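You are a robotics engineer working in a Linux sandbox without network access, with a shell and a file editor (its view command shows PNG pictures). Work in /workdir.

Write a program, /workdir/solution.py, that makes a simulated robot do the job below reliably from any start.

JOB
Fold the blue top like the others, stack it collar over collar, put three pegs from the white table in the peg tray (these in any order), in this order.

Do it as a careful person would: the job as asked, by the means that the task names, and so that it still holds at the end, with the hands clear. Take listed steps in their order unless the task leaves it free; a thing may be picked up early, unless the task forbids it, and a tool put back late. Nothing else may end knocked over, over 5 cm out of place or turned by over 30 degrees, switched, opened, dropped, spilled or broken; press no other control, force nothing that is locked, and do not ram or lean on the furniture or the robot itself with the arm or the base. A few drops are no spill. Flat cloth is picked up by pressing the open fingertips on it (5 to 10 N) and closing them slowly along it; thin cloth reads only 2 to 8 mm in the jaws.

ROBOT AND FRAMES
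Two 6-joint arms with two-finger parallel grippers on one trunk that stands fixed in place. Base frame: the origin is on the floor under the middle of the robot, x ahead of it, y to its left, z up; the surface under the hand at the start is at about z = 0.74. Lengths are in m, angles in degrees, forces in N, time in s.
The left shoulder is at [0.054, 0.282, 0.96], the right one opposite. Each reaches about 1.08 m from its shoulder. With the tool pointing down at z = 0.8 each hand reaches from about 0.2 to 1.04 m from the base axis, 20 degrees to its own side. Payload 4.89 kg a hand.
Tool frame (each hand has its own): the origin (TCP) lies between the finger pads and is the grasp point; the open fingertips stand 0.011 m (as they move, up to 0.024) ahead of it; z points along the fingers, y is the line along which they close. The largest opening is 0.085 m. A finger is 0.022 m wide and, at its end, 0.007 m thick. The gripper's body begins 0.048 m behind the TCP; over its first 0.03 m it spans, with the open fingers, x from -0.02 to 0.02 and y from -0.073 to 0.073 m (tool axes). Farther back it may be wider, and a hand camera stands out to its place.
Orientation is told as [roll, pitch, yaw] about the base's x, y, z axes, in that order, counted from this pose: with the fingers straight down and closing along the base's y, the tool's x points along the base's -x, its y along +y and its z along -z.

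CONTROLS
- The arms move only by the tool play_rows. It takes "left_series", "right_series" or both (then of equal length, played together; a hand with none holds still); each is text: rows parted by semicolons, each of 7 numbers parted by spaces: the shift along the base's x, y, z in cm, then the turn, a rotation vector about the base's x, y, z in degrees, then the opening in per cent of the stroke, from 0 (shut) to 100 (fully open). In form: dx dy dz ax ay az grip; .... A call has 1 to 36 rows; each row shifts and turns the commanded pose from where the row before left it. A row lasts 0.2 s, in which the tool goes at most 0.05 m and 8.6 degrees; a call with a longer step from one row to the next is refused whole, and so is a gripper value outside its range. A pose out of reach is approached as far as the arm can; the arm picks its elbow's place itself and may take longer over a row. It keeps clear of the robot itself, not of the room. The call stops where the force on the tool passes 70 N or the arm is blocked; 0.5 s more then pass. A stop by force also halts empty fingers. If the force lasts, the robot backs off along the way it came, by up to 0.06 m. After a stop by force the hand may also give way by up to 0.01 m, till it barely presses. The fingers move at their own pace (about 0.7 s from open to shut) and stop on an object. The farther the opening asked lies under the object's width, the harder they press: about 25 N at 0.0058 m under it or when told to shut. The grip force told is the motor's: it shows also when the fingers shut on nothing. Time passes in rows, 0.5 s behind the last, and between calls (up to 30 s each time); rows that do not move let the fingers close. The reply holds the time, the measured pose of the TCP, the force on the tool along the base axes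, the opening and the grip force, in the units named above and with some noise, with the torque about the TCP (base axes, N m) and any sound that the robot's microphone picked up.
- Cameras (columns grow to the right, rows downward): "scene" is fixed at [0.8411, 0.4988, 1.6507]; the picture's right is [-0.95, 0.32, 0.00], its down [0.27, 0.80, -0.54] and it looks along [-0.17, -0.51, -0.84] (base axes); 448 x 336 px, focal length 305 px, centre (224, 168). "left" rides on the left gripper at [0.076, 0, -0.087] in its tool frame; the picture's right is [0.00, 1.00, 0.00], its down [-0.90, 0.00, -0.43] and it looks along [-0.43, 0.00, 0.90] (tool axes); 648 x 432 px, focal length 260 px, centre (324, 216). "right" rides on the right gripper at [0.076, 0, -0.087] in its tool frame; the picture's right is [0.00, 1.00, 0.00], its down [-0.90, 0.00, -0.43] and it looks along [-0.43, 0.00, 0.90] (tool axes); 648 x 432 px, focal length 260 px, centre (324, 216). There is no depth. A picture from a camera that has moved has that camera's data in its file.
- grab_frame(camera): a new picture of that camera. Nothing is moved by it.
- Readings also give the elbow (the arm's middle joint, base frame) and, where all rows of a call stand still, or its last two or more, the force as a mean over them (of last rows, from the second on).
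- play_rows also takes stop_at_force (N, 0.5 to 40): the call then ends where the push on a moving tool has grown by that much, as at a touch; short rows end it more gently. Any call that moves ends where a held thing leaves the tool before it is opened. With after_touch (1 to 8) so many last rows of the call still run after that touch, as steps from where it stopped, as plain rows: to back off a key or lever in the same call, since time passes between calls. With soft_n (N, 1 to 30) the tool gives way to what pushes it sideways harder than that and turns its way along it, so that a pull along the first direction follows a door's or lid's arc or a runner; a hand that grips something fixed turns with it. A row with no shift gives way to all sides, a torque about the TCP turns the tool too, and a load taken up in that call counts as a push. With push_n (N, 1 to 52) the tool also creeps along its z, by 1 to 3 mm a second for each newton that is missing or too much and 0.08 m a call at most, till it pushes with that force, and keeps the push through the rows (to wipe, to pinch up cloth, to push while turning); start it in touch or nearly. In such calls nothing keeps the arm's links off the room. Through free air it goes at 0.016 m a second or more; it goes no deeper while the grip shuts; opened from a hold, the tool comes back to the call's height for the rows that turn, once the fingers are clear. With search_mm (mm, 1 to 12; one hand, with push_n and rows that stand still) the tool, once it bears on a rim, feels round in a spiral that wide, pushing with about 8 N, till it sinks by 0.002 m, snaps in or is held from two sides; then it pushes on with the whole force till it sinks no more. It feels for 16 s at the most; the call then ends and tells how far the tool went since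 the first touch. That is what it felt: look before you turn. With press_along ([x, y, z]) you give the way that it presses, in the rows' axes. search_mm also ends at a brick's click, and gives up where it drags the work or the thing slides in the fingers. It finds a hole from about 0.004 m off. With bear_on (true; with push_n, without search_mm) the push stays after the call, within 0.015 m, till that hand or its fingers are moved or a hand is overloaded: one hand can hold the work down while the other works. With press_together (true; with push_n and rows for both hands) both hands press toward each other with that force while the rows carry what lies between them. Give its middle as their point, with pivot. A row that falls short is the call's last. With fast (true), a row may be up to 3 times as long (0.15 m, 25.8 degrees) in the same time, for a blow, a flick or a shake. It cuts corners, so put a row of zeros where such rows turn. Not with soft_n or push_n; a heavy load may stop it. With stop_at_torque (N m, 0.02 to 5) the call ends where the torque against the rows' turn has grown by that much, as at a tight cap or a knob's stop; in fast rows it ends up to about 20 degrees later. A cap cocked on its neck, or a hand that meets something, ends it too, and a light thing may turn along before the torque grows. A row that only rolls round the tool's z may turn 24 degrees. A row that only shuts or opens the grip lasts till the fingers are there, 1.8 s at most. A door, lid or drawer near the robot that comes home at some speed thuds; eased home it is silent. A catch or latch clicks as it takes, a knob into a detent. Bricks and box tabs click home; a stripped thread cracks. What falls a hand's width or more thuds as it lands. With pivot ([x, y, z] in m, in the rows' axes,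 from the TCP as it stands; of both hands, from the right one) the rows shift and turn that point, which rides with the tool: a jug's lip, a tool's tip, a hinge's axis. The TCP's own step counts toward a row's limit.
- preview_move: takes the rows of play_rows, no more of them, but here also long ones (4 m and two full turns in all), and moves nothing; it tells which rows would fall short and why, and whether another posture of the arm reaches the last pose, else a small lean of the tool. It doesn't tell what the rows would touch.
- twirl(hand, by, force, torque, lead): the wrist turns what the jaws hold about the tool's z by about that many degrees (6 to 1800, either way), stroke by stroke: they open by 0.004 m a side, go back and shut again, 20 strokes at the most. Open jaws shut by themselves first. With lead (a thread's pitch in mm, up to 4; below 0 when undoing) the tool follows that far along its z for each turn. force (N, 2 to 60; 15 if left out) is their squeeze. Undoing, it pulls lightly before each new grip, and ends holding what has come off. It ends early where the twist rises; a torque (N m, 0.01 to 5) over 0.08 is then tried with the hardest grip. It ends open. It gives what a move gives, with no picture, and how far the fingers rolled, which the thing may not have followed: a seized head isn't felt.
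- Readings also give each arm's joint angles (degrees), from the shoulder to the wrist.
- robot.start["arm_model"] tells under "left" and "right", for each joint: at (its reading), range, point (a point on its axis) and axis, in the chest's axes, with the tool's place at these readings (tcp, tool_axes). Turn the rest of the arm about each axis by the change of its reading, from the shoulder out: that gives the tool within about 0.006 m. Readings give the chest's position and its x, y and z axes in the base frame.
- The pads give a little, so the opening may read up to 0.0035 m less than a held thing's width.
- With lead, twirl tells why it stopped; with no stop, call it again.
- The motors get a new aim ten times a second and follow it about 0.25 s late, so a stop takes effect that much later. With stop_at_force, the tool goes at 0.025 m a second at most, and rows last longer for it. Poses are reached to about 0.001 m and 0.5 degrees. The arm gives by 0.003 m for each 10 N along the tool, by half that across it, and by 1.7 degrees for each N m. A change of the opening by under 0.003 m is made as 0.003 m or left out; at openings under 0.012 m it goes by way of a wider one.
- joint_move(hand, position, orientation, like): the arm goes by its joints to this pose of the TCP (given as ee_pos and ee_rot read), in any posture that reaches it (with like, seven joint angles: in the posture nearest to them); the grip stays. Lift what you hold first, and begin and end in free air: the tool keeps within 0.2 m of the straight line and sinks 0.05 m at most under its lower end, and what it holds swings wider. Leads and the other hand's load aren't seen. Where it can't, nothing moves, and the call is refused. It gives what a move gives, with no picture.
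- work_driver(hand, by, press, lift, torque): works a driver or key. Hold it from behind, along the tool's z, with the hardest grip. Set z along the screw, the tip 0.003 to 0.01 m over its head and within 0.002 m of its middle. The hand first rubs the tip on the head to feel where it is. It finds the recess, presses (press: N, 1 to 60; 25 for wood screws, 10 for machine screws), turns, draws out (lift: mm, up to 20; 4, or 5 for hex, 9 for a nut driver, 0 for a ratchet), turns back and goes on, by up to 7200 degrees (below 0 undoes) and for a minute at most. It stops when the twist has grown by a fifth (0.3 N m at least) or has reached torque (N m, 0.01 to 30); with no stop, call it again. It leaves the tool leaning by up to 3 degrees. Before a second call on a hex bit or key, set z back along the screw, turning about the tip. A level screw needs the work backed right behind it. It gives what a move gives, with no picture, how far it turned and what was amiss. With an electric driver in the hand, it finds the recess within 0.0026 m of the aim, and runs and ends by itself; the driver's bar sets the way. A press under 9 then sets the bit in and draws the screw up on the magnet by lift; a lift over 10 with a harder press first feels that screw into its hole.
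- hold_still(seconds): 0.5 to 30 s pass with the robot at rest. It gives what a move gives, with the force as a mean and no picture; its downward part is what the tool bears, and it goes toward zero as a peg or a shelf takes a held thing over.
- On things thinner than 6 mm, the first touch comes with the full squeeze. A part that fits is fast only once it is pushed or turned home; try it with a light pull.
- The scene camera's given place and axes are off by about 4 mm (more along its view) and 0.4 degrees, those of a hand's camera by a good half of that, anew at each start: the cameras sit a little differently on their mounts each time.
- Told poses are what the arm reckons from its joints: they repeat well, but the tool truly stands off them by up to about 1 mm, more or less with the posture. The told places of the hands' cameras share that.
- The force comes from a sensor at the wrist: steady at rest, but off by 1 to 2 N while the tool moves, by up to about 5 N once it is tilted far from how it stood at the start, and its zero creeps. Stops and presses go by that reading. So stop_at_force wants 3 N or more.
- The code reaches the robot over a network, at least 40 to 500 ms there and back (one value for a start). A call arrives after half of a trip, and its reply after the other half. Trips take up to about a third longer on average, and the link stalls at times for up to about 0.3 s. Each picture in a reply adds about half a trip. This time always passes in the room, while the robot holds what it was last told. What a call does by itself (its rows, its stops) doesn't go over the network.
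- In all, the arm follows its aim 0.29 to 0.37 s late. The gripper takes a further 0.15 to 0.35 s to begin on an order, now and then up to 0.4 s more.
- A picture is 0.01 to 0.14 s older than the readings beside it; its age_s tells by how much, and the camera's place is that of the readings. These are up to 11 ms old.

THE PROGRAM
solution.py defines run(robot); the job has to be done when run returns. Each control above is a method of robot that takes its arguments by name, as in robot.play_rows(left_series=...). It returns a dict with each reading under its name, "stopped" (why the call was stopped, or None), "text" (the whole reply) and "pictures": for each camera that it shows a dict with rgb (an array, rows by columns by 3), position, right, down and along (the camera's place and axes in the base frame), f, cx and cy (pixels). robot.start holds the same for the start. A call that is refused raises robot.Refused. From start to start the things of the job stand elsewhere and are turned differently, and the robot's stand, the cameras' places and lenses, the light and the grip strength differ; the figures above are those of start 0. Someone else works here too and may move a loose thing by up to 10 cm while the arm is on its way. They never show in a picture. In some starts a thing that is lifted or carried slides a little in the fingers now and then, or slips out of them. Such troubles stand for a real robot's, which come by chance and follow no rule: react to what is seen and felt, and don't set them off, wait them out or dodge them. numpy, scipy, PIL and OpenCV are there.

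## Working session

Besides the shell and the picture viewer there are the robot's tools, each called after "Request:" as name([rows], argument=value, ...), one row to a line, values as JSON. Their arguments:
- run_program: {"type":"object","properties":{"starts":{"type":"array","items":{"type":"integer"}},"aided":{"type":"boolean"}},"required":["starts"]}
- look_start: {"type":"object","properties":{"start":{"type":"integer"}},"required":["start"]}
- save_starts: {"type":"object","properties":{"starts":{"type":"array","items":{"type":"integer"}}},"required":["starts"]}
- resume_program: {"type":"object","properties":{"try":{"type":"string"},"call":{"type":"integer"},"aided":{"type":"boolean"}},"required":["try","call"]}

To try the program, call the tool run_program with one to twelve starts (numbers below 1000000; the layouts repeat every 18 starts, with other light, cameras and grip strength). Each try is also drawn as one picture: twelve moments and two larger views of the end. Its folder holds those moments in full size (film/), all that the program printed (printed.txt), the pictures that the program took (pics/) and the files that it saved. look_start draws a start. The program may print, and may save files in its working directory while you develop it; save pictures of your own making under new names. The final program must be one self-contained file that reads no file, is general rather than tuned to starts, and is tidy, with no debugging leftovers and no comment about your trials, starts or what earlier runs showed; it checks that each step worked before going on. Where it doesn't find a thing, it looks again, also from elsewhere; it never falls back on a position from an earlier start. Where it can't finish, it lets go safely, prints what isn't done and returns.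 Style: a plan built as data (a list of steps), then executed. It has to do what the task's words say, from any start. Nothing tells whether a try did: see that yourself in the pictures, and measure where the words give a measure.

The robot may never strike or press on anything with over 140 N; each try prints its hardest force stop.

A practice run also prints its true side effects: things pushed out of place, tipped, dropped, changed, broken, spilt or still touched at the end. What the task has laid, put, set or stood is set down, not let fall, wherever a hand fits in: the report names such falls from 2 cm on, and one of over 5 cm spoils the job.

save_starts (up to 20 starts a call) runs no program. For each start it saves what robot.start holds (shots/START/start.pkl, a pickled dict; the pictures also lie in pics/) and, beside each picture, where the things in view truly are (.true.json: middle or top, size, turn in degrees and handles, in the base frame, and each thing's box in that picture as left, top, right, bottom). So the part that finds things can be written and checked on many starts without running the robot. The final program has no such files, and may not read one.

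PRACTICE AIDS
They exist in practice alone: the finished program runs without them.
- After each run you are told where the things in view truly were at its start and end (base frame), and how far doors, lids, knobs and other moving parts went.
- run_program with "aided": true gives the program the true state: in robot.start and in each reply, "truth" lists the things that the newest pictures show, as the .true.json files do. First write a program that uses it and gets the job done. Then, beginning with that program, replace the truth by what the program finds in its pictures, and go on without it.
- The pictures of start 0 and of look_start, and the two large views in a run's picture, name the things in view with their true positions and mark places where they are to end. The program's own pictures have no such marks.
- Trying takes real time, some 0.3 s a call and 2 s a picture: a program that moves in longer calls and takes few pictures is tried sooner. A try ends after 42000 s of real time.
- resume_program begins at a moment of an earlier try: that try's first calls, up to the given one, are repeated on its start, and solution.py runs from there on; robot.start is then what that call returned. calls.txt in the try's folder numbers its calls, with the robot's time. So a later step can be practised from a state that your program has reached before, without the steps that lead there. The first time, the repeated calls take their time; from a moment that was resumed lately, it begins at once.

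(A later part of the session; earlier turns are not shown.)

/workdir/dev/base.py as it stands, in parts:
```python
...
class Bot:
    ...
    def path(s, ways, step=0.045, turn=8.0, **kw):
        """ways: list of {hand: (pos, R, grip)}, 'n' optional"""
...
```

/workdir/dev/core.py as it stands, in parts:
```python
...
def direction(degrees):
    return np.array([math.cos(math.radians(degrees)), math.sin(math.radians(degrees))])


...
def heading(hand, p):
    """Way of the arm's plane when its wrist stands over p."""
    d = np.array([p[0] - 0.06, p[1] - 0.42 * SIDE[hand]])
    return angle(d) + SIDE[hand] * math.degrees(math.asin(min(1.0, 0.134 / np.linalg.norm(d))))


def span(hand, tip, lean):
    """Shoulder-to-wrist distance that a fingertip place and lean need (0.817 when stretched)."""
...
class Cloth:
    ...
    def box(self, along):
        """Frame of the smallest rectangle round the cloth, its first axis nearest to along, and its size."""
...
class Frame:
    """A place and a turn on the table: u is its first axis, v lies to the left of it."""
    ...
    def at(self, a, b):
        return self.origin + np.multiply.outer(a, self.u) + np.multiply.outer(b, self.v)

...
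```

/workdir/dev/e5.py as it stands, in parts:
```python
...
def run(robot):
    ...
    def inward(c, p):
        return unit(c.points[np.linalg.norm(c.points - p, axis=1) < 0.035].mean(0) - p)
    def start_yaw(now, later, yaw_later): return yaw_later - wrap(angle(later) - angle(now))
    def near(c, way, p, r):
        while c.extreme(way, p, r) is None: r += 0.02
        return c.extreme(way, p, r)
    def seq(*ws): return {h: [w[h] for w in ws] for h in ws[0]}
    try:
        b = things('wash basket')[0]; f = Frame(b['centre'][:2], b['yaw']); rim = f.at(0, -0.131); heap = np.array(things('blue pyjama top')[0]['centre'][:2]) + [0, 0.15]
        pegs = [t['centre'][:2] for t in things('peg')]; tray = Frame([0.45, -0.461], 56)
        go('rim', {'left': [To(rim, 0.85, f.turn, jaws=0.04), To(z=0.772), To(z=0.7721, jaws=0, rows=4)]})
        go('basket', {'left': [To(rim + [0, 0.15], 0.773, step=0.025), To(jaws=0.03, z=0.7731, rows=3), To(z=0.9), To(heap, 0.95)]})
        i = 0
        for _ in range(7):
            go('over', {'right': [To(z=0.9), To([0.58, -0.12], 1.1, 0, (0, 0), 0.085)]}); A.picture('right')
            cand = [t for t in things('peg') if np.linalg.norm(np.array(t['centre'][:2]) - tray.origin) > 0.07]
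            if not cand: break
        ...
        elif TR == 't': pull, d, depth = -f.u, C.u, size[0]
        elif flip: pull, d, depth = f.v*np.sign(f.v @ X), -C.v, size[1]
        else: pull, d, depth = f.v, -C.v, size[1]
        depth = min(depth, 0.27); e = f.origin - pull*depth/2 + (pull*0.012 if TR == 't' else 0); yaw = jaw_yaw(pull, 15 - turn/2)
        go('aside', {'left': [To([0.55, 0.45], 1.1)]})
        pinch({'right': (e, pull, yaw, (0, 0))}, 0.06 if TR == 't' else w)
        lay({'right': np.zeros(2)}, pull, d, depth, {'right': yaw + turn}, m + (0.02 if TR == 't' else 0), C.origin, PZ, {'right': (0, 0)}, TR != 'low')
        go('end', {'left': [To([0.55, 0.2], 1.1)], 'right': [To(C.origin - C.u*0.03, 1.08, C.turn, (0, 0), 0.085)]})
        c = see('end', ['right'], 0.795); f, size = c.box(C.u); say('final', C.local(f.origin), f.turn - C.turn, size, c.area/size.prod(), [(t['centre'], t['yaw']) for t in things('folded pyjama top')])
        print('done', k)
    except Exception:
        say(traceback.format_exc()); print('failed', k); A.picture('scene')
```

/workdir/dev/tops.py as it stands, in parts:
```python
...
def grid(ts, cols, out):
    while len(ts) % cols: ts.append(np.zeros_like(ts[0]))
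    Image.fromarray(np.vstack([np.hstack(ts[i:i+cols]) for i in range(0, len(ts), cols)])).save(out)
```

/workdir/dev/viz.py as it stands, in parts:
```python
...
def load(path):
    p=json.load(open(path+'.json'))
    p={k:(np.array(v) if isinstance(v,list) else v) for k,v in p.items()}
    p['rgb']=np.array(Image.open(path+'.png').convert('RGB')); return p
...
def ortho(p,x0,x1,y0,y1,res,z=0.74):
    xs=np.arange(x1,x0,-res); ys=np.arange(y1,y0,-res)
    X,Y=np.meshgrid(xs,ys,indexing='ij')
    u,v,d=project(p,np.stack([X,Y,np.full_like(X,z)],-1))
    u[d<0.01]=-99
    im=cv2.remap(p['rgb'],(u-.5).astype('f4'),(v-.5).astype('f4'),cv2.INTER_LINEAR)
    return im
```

View /tmp/gd.png

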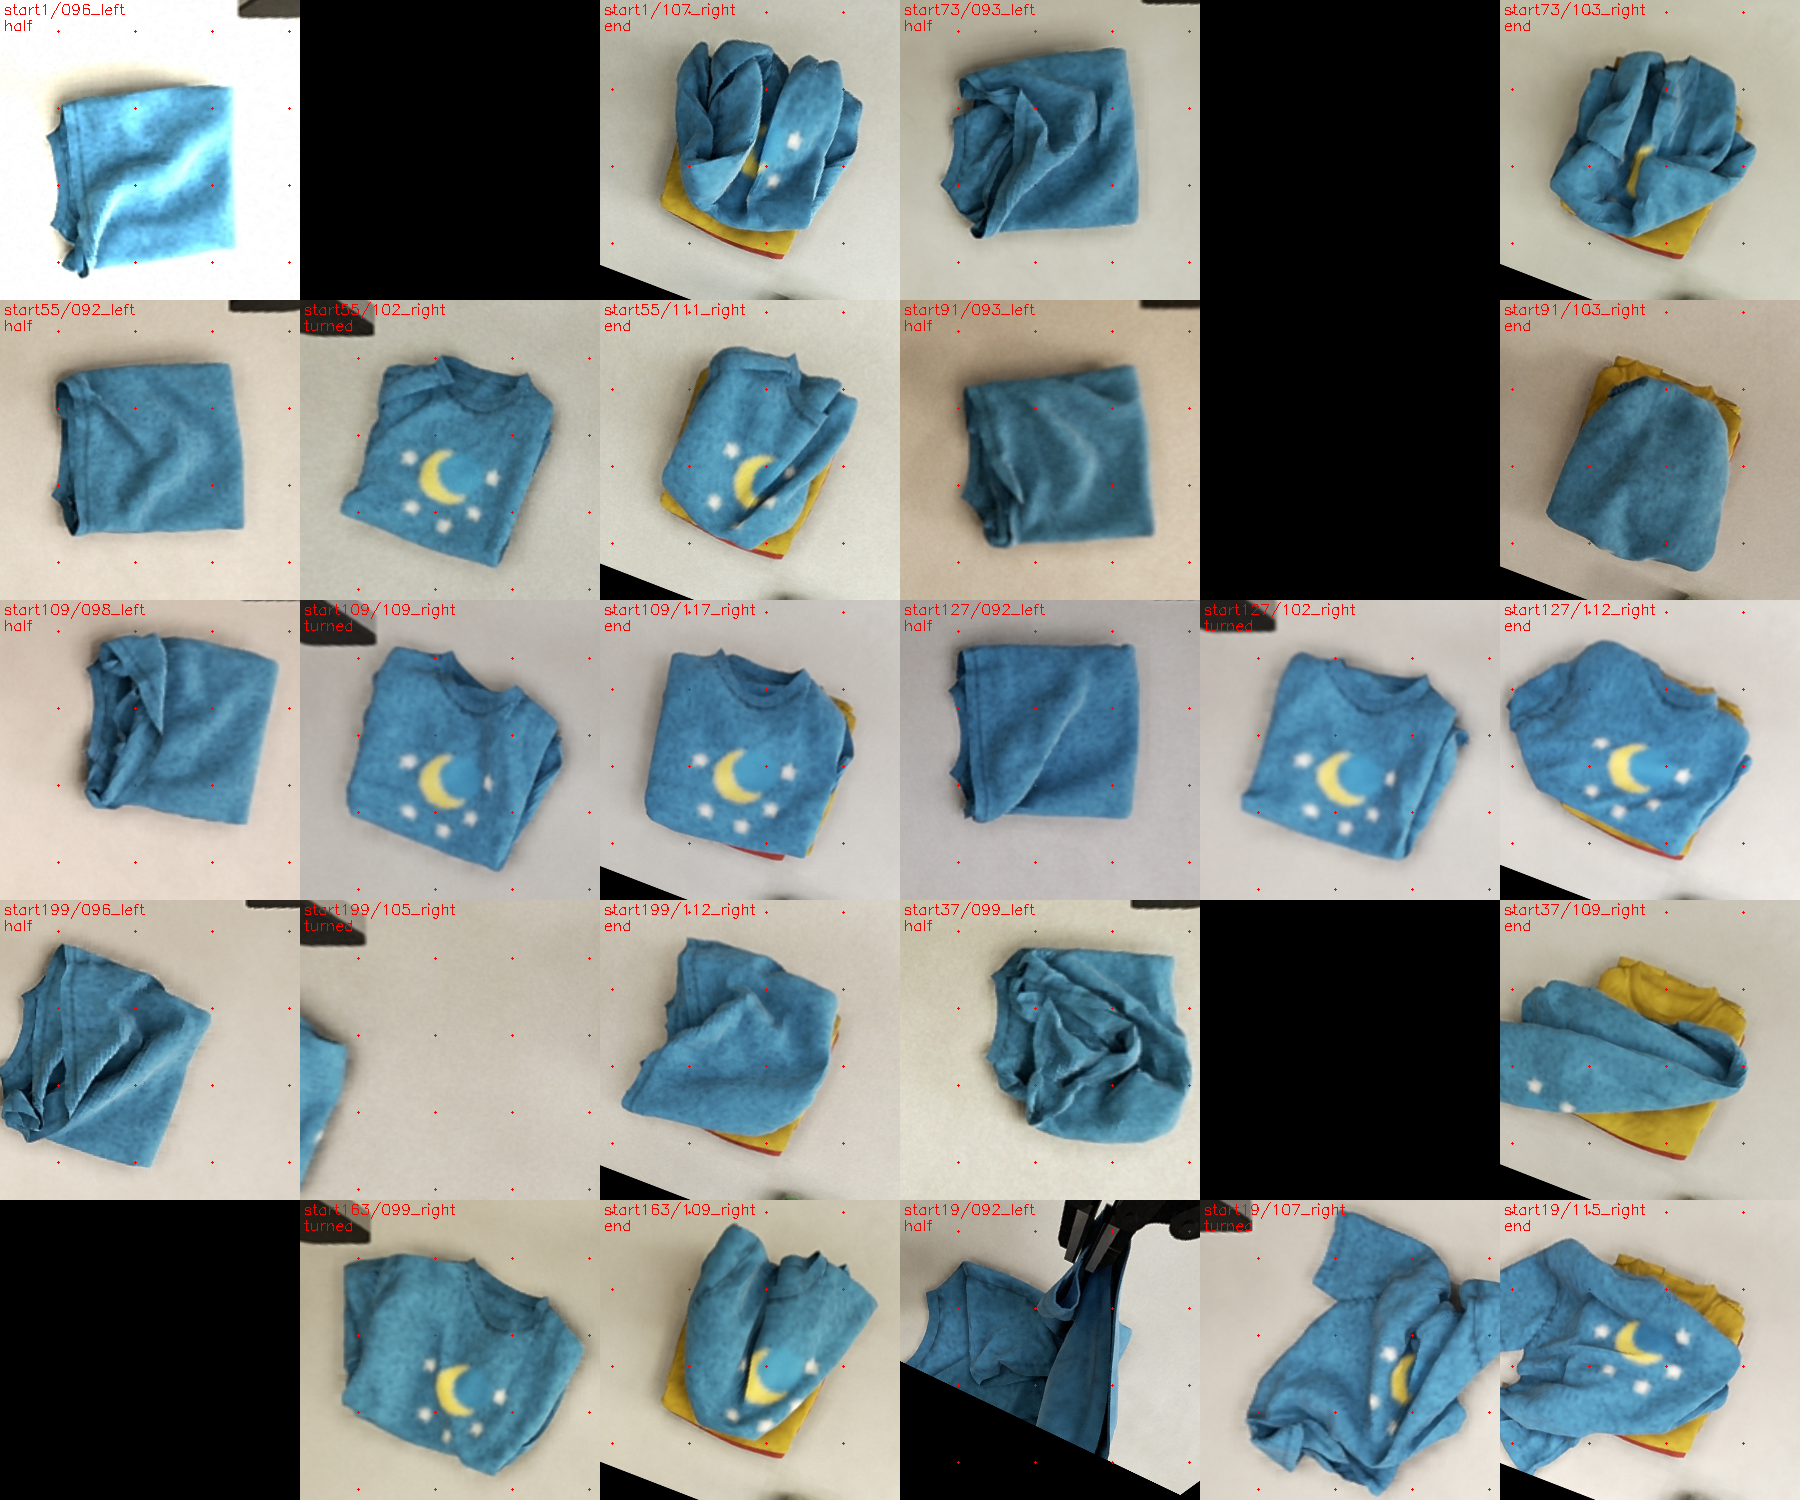

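```bash
cd /workdir; cat > dev/truth.py <<'E'
import json, numpy as np
EDGE=[.60,.33,.20,.25,.30,.55,.21,.20,.29,.35,.24,.60,.35,.35,.64,.30,.40,.55]
def truth(i):
    th={}
    for c in ('left','right','scene'):
        for t in json.load(open(f'/workdir/shots/{i}/pics/000_{c}.true.json'))['things']: th[(t['name'],str(t.get('centre')))]=t
    out={}
    for t in th.values(): out.setdefault(t['name'],[]).append(t)
    return out
E
cat > /tmp/map.py <<'E'
import sys; sys.path.insert(0,'dev')
from truth import *; from tops import *; import core as S
ts=[]
for i in range(18):
    T=truth(i); box=(0.1,1.4,-0.95,1.25); res=0.004
    im=ortho(load(f'shots/{i}/pics/000_scene'),*box,res,0.74).copy()
    px=lambda p: np.int32([[(box[3]-q[1])/res,(box[1]-q[0])/res] for q in p])
    line=f'{i} e={EDGE[i]} '
    for n,sz in (('wash basket',(.34,.27)),('folded pyjama top',(.215,.244)),('peg tray',(.12,.10)),('peg',(.022,.076))):
        for t in T.get(n,[]):
            f=S.Frame(t['centre'][:2],t['yaw']); c=f.at(np.array([-1,1,1,-1])*sz[0]/2,np.array([-1,-1,1,1])*sz[1]/2)
            cv2.polylines(im,[px(c)],True,(255,0,255),1); line+=f"{n.split()[-1]}({t['centre'][0]:.2f},{t['centre'][1]:.2f},{t['yaw']:.0f}) "
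    print(line)
    for s in (1,-1): cv2.circle(im,tuple(px([[0.06,0.42*s]])[0].tolist()),int(1.0/res),(0,0,255),1)
    cv2.line(im,*[tuple(p.tolist()) for p in px([[EDGE[i],-1],[EDGE[i],1.3]])],(255,0,0),1)
    cv2.line(im,*[tuple(p.tolist()) for p in px([[0,0],[1.4,0]])],(255,0,0),1)
    cv2.putText(im,str(i),(4,20),0,0.8,(255,0,0),2); ts.append(im)
grid(ts,3,'/tmp/map.png')
import math
for lean in (0,10,20,30,40,50,60,70,85):
    row=[]
    for z in (0.745,0.9,1.04,1.13,1.24):
        d=0.5
        while S.span('left',[0.06+d,0.42,z],S.direction(S.heading('left',[0.06+d,0.42]))*lean)<0.797: d+=0.002
        row.append(round(d,3))
    print(lean,row)
E
python3 /tmp/map.py
```

```text
0 e=0.6 basket(0.90,0.33,-14) tray(0.79,-0.22,38) peg(0.66,-0.40,-128) peg(0.93,-0.13,-178) peg(0.77,-0.04,-19) 
1 e=0.33 basket(0.55,0.42,4) top(0.72,-0.38,-111) top(0.71,-0.39,-113) tray(0.45,-0.46,56) peg(0.73,-0.13,78) peg(0.52,-0.04,-86) peg(0.46,-0.18,-156) 
2 e=0.2 basket(0.52,0.72,13) top(0.55,0.03,-85) top(0.56,0.03,-87) tray(0.54,-0.27,23) peg(0.26,-0.07,15) peg(0.28,0.14,-161) peg(0.39,0.38,95) 
3 e=0.25 basket(0.48,0.48,-10) top(0.57,-0.22,-77) top(0.57,-0.22,-80) tray(0.33,-0.32,81) peg(0.36,0.17,46) peg(0.50,0.06,-64) peg(0.33,-0.49,47) 
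4 e=0.3 top(0.65,0.03,-91) top(0.64,0.02,-94) tray(0.50,-0.20,-33) peg(0.36,-0.05,-60) peg(0.49,0.34,-97) peg(0.47,0.24,147) 
5 e=0.55 basket(0.74,0.41,-3) top(0.95,-0.20,-88) tray(0.75,-0.55,-118) peg(0.62,-0.01,-107) peg(0.61,-0.28,-89) peg(0.72,-0.06,-121) 
6 e=0.21 basket(0.55,0.64,1) top(0.49,0.03,-86) top(0.49,0.03,-89) peg(0.45,0.31,75) peg(0.30,0.14,165) peg(0.32,0.26,38) 
7 e=0.2 basket(0.50,0.69,-14) top(0.52,-0.09,-98) top(0.51,-0.10,-101) peg(0.53,0.18,17) peg(0.27,0.16,85) peg(0.39,0.25,-29) 
8 e=0.29 basket(0.56,0.58,-25) top(0.62,-0.14,-89) top(0.61,-0.15,-91) peg(0.41,-0.26,-73) peg(0.41,-0.04,9) peg(0.59,0.15,114) 
9 e=0.35 top(0.57,-0.10,-95) top(0.57,-0.11,-97) tray(0.61,-0.33,-36) peg(0.70,0.06,73) peg(0.56,0.21,22) peg(0.46,0.12,-88) 
10 e=0.24 basket(0.55,0.68,24) top(0.59,0.05,-107) top(0.58,0.04,-110) tray(0.33,-0.18,-94) peg(0.46,-0.30,-100) peg(0.30,0.21,176) peg(0.34,0.02,-69) 
11 e=0.6 basket(0.81,0.39,-12) top(0.89,-0.30,-89) top(0.89,-0.31,-91) tray(0.74,-0.53,-50) peg(0.91,-0.10,92) peg(0.70,-0.19,-171) peg(0.77,-0.00,-163) 
12 e=0.35 top(0.72,-0.06,-103) top(0.71,-0.07,-105) tray(0.46,-0.04,-122) peg(0.50,0.23,109) peg(0.49,-0.17,99) peg(0.47,0.12,168) 
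13 e=0.35 basket(0.67,0.69,22) top(0.69,0.01,-107) top(0.69,-0.00,-109) tray(0.52,-0.23,-65) peg(0.43,0.38,39) peg(0.67,0.38,20) peg(0.58,0.39,20) 
14 e=0.64 top(0.97,-0.25,-82) top(0.97,-0.25,-85) tray(0.74,-0.50,-74) peg(0.71,-0.04,119) peg(0.87,-0.04,-69) peg(0.72,-0.37,134) 
15 e=0.3 top(0.63,0.03,-91) top(0.62,0.02,-93) tray(0.45,-0.19,-43) peg(0.41,0.02,1) peg(0.36,0.33,-151) peg(0.45,0.21,-159) 
16 e=0.4 basket(0.61,0.43,9) top(0.74,-0.25,-83) top(0.75,-0.26,-85) tray(0.78,-0.47,14) peg(0.62,-0.07,-71) peg(0.48,-0.07,-141) peg(0.50,-0.29,-12) 
17 e=0.55 basket(0.83,0.54,7) top(0.95,-0.20,-100) top(0.95,-0.21,-103) tray(0.74,-0.51,-165) peg(0.73,0.06,-14) peg(0.65,-0.24,137) peg(0.73,-0.10,104) 
0 [0.906, 0.882, 0.83, 0.78, 0.694]
10 [0.952, 0.93, 0.884, 0.838, 0.758]
20 [0.992, 0.976, 0.936, 0.894, 0.822]
30 [1.026, 1.018, 0.984, 0.946, 0.882]
40 [1.05, 1.05, 1.024, 0.992, 0.936]
50 [1.066, 1.074, 1.056, 1.03, 0.982]
60 [1.068, 1.086, 1.076, 1.056, 1.018]
70 [1.06, 1.088, 1.086, 1.072, 1.042]
85 [1.026, 1.068, 1.08, 1.074, 1.054]
```

View /tmp/map.png

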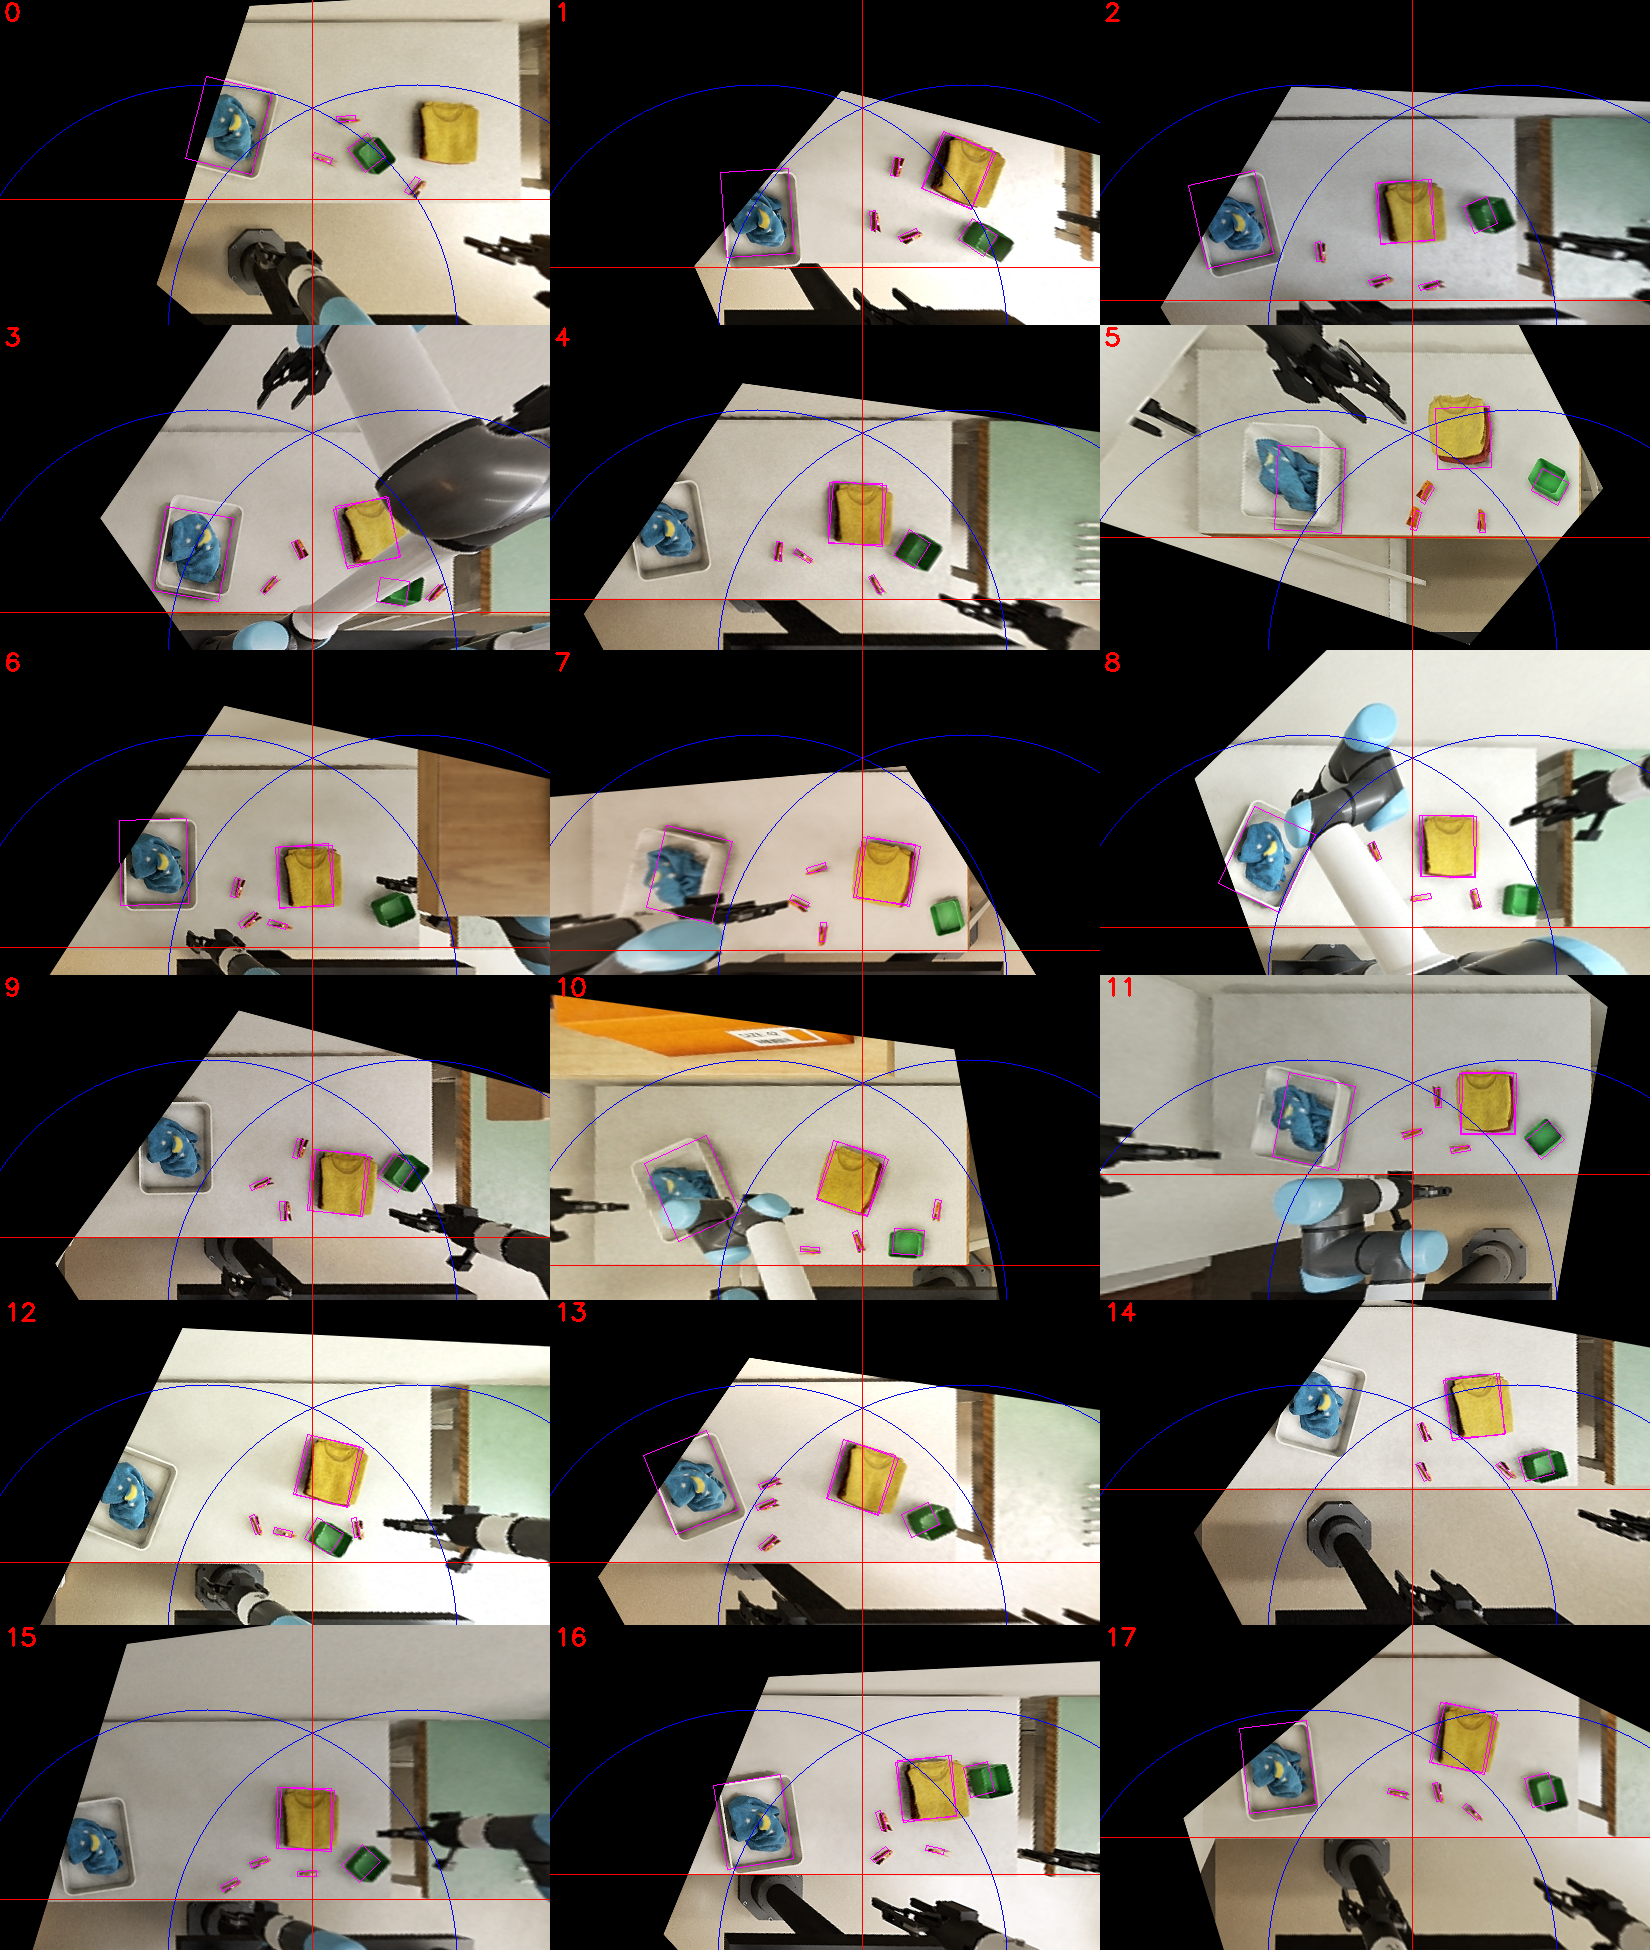

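```bash
cd /workdir; grep " t=" runs/010_start55/log.txt | sed -n '16,80p' | sed -E 's/\[0\.[0-9]+, -?[0-9.]+, ([0-9.]+),[^]]*\]/z\1/g' | cut -c1-150; grep -h "^pinched" runs/010_start{1,73,91,109,127}/log.txt | grep -o "w0.[0-9]*" | tr '\n' ' '; grep -h "stopped" runs/010*/log.txt | cut -c1-200; cat runs/010_start55/calls.txt | head -5; sed -n 1,60p dev/base.py
```

```text
set       t=52.3 wall=324 | r z0.757 F[0.0, 0.2, -0.2] w0.0187 None
drop      t=54.1 wall=331 | r z0.85 F[0.5, 0.2, -0.2] w0.0248 None
over      t=57.1 wall=342 | r z1.1 F[-0.4, 0.2, -0.6] w0.0853 None
near      t=60.3 wall=354 | l z0.86 F[0.3, 0.2, 0.2] w0.0605 | r z1.02 F[0.5, 0.4, 0.0] w0.0853 None
lay1      t=76.0 wall=1718 | l z0.836 F[-0.2, -0.3, -0.1] w0.0080 | r z1.05 F[0.7, 0.0, -0.5] w0.0853 None
press     t=80.0 wall=2077 | r z0.738 F[-0.9, -0.2, 8.0] w0.0365 None
pinched   t=88.8 wall=2688 | r z0.754 F[0.6, 0.9, -0.5] w0.0027 None
lay2      t=97.8 wall=3045 | l z1.02 F[0.1, 0.1, 0.5] w0.0833 | r z0.976 F[0.6, -0.3, -0.4] w0.0027 None
press     t=103.2 wall=3244 | l z0.738 F[-0.9, -0.4, 8.0] w0.0372 None
pinched   t=108.2 wall=3452 | l z0.754 F[0.3, 0.4, -0.4] w0.0032 None
lay3      t=114.4 wall=3695 | l z0.756 F[0.7, 0.1, -0.2] w0.0032 | r z0.756 F[0.5, 0.4, -0.2] w0.0027 None
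diag      t=119.2 wall=3869 | l z1.13 F[0.4, 0.7, -0.2] w0.0848 None
press     t=124.5 wall=4054 | l z0.738 F[-0.8, 0.2, 5.6] w0.0365 None
pinched   t=128.7 wall=4530 | l z0.754 F[0.5, 0.1, 0.2] w0.0027 None
lay4      t=138.3 wall=5154 | l z0.757 F[0.8, -1.0, 0.1] w0.0027 | r z0.757 F[0.4, 1.9, -0.1] w0.0027 None
side      t=144.7 wall=5270 | l z1.13 F[-0.3, -0.2, -0.3] w0.0853 | r z1.13 F[0.9, 0.4, -0.3] w0.0853 None
press     t=150.3 wall=5333 | l z0.738 F[-1.0, 1.0, 8.6] w0.0367 | r z0.738 F[0.2, 2.4, 10.8] w0.0375 None
pinched   t=159.8 wall=5847 | l z0.754 F[-0.4, 0.3, -0.2] w0.0025 | r z0.754 F[0.3, 0.2, -1.5] w0.0045 None
hemlift   t=164.0 wall=5972 | l z0.757 F[0.5, 0.8, 0.0] w0.0025 | r z0.757 F[0.0, 0.6, -0.2] w0.0040 None
flat      t=170.7 wall=6050 | l z1.13 F[-0.1, -0.3, 0.5] w0.0853 | r z1.13 F[-0.4, 0.6, -0.7] w0.0853 None
touch     t=175.9 wall=6089 | l z0.74 F[-0.3, 0.1, 12.1] w0.0200 None
wipe      t=177.9 wall=6136 | l z0.85 F[-0.2, 0.1, -0.2] w0.0200 None
flat      t=181.9 wall=6147 | l z1.13 F[0.6, 0.5, -0.3] w0.0853 | r z1.13 F[0.6, 0.2, -0.8] w0.0853 None
press     t=186.2 wall=6185 | l z0.738 F[1.4, 1.6, 10.0] w0.0408 | r z0.738 F[2.3, -0.9, 12.5] w0.0415 None
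pinched   t=200.5 wall=6760 | l z0.754 F[0.6, 0.1, -0.4] w0.0032 | r z0.754 F[0.1, 0.8, -0.8] w0.0027 None
fold      t=206.5 wall=6901 | l z1.13 F[0.2, 0.2, 0.2] w0.0853 | r z1.13 F[-0.3, 0.7, -0.5] w0.0853 None
press     t=211.1 wall=6946 | l z0.738 F[-1.0, 1.3, 11.9] w0.0408 | r z0.738 F[-0.7, -0.4, 9.8] w0.0413 None
pinched   t=221.2 wall=7465 | l z0.754 F[0.1, -0.3, 0.5] w0.0032 | r z0.754 F[-0.3, 0.2, -1.3] w0.0025 None
fold      t=227.4 wall=7599 | l z1.13 F[-0.1, 0.3, -0.1] w0.0853 | r z1.13 F[-0.5, 0.2, -1.0] w0.0853 None
press     t=232.2 wall=7641 | l z0.738 F[-1.7, 1.2, 12.5] w0.0365 | r z0.742 F[-2.5, 2.8, 14.6] w0.0372 None
pinched   t=241.3 wall=8038 | l z0.754 F[0.1, 0.3, 0.0] w0.0032 | r z0.758 F[-0.2, 0.7, -0.7] w0.0032 None
half      t=249.1 wall=8240 | l z1.13 F[0.5, 0.1, 0.0] w0.0853 | r z1.13 F[-0.1, 0.8, -0.5] w0.0853 None
press     t=253.9 wall=8296 | l z0.736 F[-0.9, 3.8, 16.8] w0.0532 | r z0.74 F[-1.0, 3.3, 14.3] w0.0525 None
pinched   t=264.1 wall=8818 | l z0.754 F[-0.2, 0.4, 3.6] w0.0095 | r z0.758 F[0.2, 0.9, 0.8] w0.0080 None
hang      t=268.4 wall=9026 | l z0.988 F[-0.7, -2.3, -0.1] w0.0088 | r z0.988 F[-0.1, 2.7, -0.3] w0.0080 None
laid      t=274.3 wall=9185 | l z0.93 F[0.3, 0.6, 0.0] w0.0352 | r z0.93 F[-0.7, -0.3, 0.2] w0.0352 None
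turned    t=279.3 wall=9195 | l z1.13 F[0.2, 0.7, -0.1] w0.0853 | r z1.13 F[-0.1, 0.8, -0.6] w0.0828 None
aside     t=281.8 wall=9203 | l z1.1 F[-0.3, 0.0, 0.7] w0.0853 None
press     t=285.2 wall=9229 | r z0.736 F[2.3, -1.1, 14.0] w0.0520 None
pinched   t=290.4 wall=9385 | r z0.754 F[0.2, 0.7, -0.6] w0.0053 None
hang      t=294.6 wall=9497 | r z1.047 F[0.2, 1.1, -0.9] w0.0053 None
laid      t=300.3 wall=9727 | r z0.93 F[-0.3, 1.1, -0.6] w0.0352 None
end       t=303.3 wall=9738 | l z1.1 F[0.1, 0.3, 0.1] w0.0853 | r z1.08 F[0.1, 0.5, -1.1] w0.0848 None
w0.0029 w0.0029 w0.0029 w0.0024 w0.0040 w0.0024 w0.0024 w0.0029 w0.0040 w0.0015 w0.0024 w0.0077 w0.0035 w0.0044 w0.0024 w0.0048 w0.0024 w0.0024 w0.0031 w0.0027 w0.0024 w0.0024 w0.0020 w0.0024 w0.0024 w0.0024 w0.0061 w0.0036 w0.0025 w0.0025 w0.0032 w0.0029 w0.0040 w0.0029 w0.0032 w0.0043 w0.0043 w0.0031 w0.0024 w0.0019 w0.0029 w0.0031 w0.0024 w0.0024 w0.0031 w0.0031 w0.0024 w0.0024 w0.0017 w0.0024 w0.0077 w0.0077 w0.0065 w0.0025 w0.0036 w0.0025 w0.0025 w0.0021 w0.0036 w0.0015 w0.0021 w0.0025 w0.0029 w0.0032 w0.0108 w0.0076 w0.0072 pinched   t=263.3 wall=8152 | l [0.668, 0.18, 0.884, -37.9, 0.184, 0.237] F[0.5, -0.2, 0.0] w0.0400 | r [0.558, 0.116, 0.887, 10.01, 13.573, -4.799] F[0.0, -0.2, 0.0] w0.0429 stopped in row 1 (left ha
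1 4.0 s play_rows
2 9.0 s play_rows
3 11.6 s play_rows
4 11.7 s grab_frame
5 16.8 s play_rows
import math, time, json
import numpy as np
import cv2
from scipy.spatial.transform import Rotation as Rot

R0 = np.diag([-1.0, 1.0, -1.0])
def ori(yaw=0.0, pitch=0.0, roll=0.0):
    return Rot.from_euler('xyz', [roll, pitch, yaw], degrees=True).as_matrix() @ R0

class Bot:
    def __init__(s, robot):
        s.r = robot; s.s = robot.start
        s.grip = {h: min(100.0, s.s[h+'_grip_width']/0.085*100) for h in ('left','right')}
        for h in s.grip:
            if s.s[h+'_finger_force'] > 5: s.grip[h] = 0.0
        s.t0 = time.time()
    def pos(s, h): return np.array(s.s[h+'_ee_pos'], float)
    def rot(s, h):
        r, p, y = s.s[h+'_ee_rot']; return ori(y, p, r)
    def take(s, rep):
        s.s = {**s.s, **rep}; return rep
    def log(s, tag=''):
        print('%-14s t=%.1f wall=%.0f' % (tag, s.s['t'], time.time()-s.t0), *['| %s %s %s F%s w%.4f ff%.0f' % (h[0], s.s[h+'_ee_pos'], s.s[h+'_ee_rot'], s.s[h+'_force'], s.s[h+'_grip_width'], s.s[h+'_finger_force']) for h in ('left','right')], s.s.get('stopped'))
    def truth(s):
        for t in s.s.get('truth', []) or []:
            if isinstance(t, dict) and 'blue' in t.get('name',''): return t
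    def path(s, ways, step=0.045, turn=8.0, **kw):
        """ways: list of {hand: (pos, R, grip)}, 'n' optional"""
        hands = [h for h in ('left','right') if any(h in w for w in ways)]
        cur = {h: (s.pos(h), s.rot(h), s.grip[h]) for h in hands}
        rows = {h: [] for h in hands}
        for w in ways:
            n = w.get('n', 1); nxt = {}
            for h in hands:
                p, R, g = (list(w.get(h, ())) + [None]*3)[:3]
                p = cur[h][0] if p is None else np.array(p, float)
                R = cur[h][1] if R is None else R
                g = cur[h][2] if g is None else g
                nxt[h] = (p, R, g)
                rv = Rot.from_matrix(R @ cur[h][1].T).as_rotvec(degrees=True)
                n = max(n, math.ceil(np.linalg.norm(p-cur[h][0])/w.get('step', step)-1e-9), math.ceil(np.linalg.norm(rv)/w.get('turn', turn)-1e-9))
            for h in hands:
                p, R, g = nxt[h]
                rv = Rot.from_matrix(R @ cur[h][1].T).as_rotvec(degrees=True)
                for i in range(n):
                    gi = cur[h][2] + (g-cur[h][2])*(i+1)/n
                    rows[h].append(list((p-cur[h][0])/n*100) + list(rv/n) + [gi])
            cur = nxt
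        N = len(rows[hands[0]])
        for a in range(0, N, 36):
            args = {h+'_series': '; '.join(' '.join('%.3f' % v for v in r) for r in rows[h][a:a+36]) for h in hands}
            rep = s.take(s.r.play_rows(**args, **kw))
            for h in hands: s.grip[h] = rows[h][min(a+36, N)-1][6]
            if rep['stopped']: break
        return rep
    def go(s, h, p=None, R=None, g=None, n=1, **kw):
        return s.path([{h: (p, R, g), 'n': n}], **kw)
    def pic(s, c):
        rep = s.take(s.r.grab_frame(camera=c))
        return rep['pictures'][c]
```

```bash
cd /workdir; python3 - <<'E'
import re,glob
for s in [1,19,37,55,73,91,109,127,145,163,181,199]:
    L=[l for l in open(f'runs/010_start{s}/log.txt') if ' t=' in l]; out=[]
    for a,b in zip(L,L[1:]):
        if b.startswith('pinched') or b.startswith('lay1'):
            t=lambda l: (float(re.search(r't=([\d.]+)',l)[1]),float(re.search(r'wall=([\d.]+)',l)[1]))
            out.append('%.1f/%d[%s]'%(t(b)[0]-t(a)[0],t(b)[1]-t(a)[1],','.join(x[4:] for x in re.findall(r'w(0\.\d+)',b))))
    print(s,open(f'runs/010_start{s}/log.txt').readline()[8:50].strip(),*out)
E
grep -h "^press" runs/010_start55/log.txt | head -3 | cut -c1-200; grep -B3 -A3 "stopped" runs/010_start19/log.txt | cut -c1-420
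```

```text
1 0 ('A', 'lift', 0.032, 50, 0, 0, 'a') 12.4/1036[79,51] 4.5/403[29] 10.1/386[29] 3.5/150[29] 9.2/615[24,40] 3.9/107[24] 4.4/149[24] 8.9/326[29,40] 5.3/201[15,24] 10.5/373[77,35] 9.3/416[44]
19 1 ('A', 'wipe', 0.032, 0, 0, 1, 'low') 12.3/967[81,51] 9.9/838[44] 5.1/251[33] 3.9/447[19] 9.1/412[30,22] 5.0/180[19,22] 9.6/418[56,59] 4.2/145[00,00] 5.0/235[00,33] 8.6/510[33] 10.0/368[37]
37 2 ('A', 'lift', 0.026, 25, 1, 0, 'c') 12.0/921[79,51] 9.6/784[32] 9.3/488[29] 4.0/331[23] 8.9/507[23,36] 4.2/131[20] 17.8/633[32] 2.8/103[20,29] 2.8/99[20,16] 4.0/151[23,20] 9.1/331[40]
55 3 ('A', 'high', 0.04, 25, 0, 1, 'a') 15.7/1364[80,53] 8.8/611[27] 5.0/208[32] 4.2/476[27] 9.5/514[25,45] 14.3/575[32,27] 10.1/519[32,25] 9.1/397[32,32] 10.2/522[95,80] 5.2/156[53]
73 4 ('A', 'lift', 0.026, 0, 0, 0, 'a') 11.6/831[85,53] 4.1/375[24] 9.2/398[48] 4.3/207[24] 9.6/510[24,31] 4.2/120[27] 10.3/387[24,24] 9.2/328[20,24] 9.4/348[24,24] 4.9/207[61]
91 5 ('A', 'wipe', 0.032, 25, 0, 0, 't') 12.4/982[83,53] 9.7/755[36] 10.4/412[25] 4.6/314[25] 9.0/300[32,29] 8.4/345[40,29] 10.1/394[32,43] 3.0/153[43]
109 6 ('A', 'lift', 0.04, 50, 1, 1, 'low') 12.9/1086[77,52] 5.1/521[31] 4.4/192[24] 3.8/164[19] 10.2/705[29,31] 3.7/92[24] 3.4/90[24] 2.8/114[31,31] 2.8/100[24,24] 3.7/158[17,24] 9.2/516[77,77] 13.8/573[65]
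127 7 ('A', 'lift', 0.032, 50, 0, 1, 'c') 11.9/927[84,51] 3.8/321[25] 4.4/171[36] 3.9/177[25] 9.1/617[25,21] 9.2/415[36,15] 9.4/368[21,25] 11.0/474[29,32] 4.3/271[08,76] 9.3/374[72]
145 8 ('B', 'flip', 0.032, 0, 0, 1, 'low') 12.1/892[82,53] 9.3/789[37] 5.2/244[24] 3.9/434[27] 2.0/6[92,89] 10.2/425[41] 9.9/257[20] 9.4/375[00,27] 4.0/154[20] 5.1/194[41,31] 10.1/393[20,00] 4.3/136[00] 4.4/146[00]
163 9 ('B', 'flip', 0.04, 0, 0, 1, 'a') 13.1/1111[83,51] 4.5/441[29] 3.9/167[24] 3.9/166[24] 3.9/225[24,35] 9.4/340[40,35] 9.2/379[56,35] 5.4/288[40,51] 18.6/657[48]
181 10 ('B', 'flip', 0.026, 0, 0, 1, 'c') 12.3/978[84,51] 10.4/878[32] 3.6/182[28] 4.1/479[28] 1.7/5[87,87] 4.1/232[46] 4.3/126[24] 5.0/167[00,24] 3.3/119[00] 8.2/285[00]
199 11 ('A', 'hang', 0.032, 25, 0, 1, 'low') 11.5/1000[89,53] 8.9/805[57] 9.0/495[32] 4.0/244[27] 1.6/34[67,81] 9.4/422[27,32] 8.8/379[27,24] 9.9/407[24,32] 0.7/2[00,29] 4.6/197[49]
press     t=80.0 wall=2077 | r [0.698, 0.035, 0.738, 23.234, 0.0, 0.0] F[-0.9, -0.2, 8.0] w0.0365 None
press     t=103.2 wall=3244 | l [0.575, 0.305, 0.738, 45.061, 0.0, 0.0] F[-0.9, -0.4, 8.0] w0.0372 None
press     t=124.5 wall=4054 | l [0.748, -0.028, 0.738, 39.237, 0.0, 0.0] F[-0.8, 0.2, 5.6] w0.0365 None
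```

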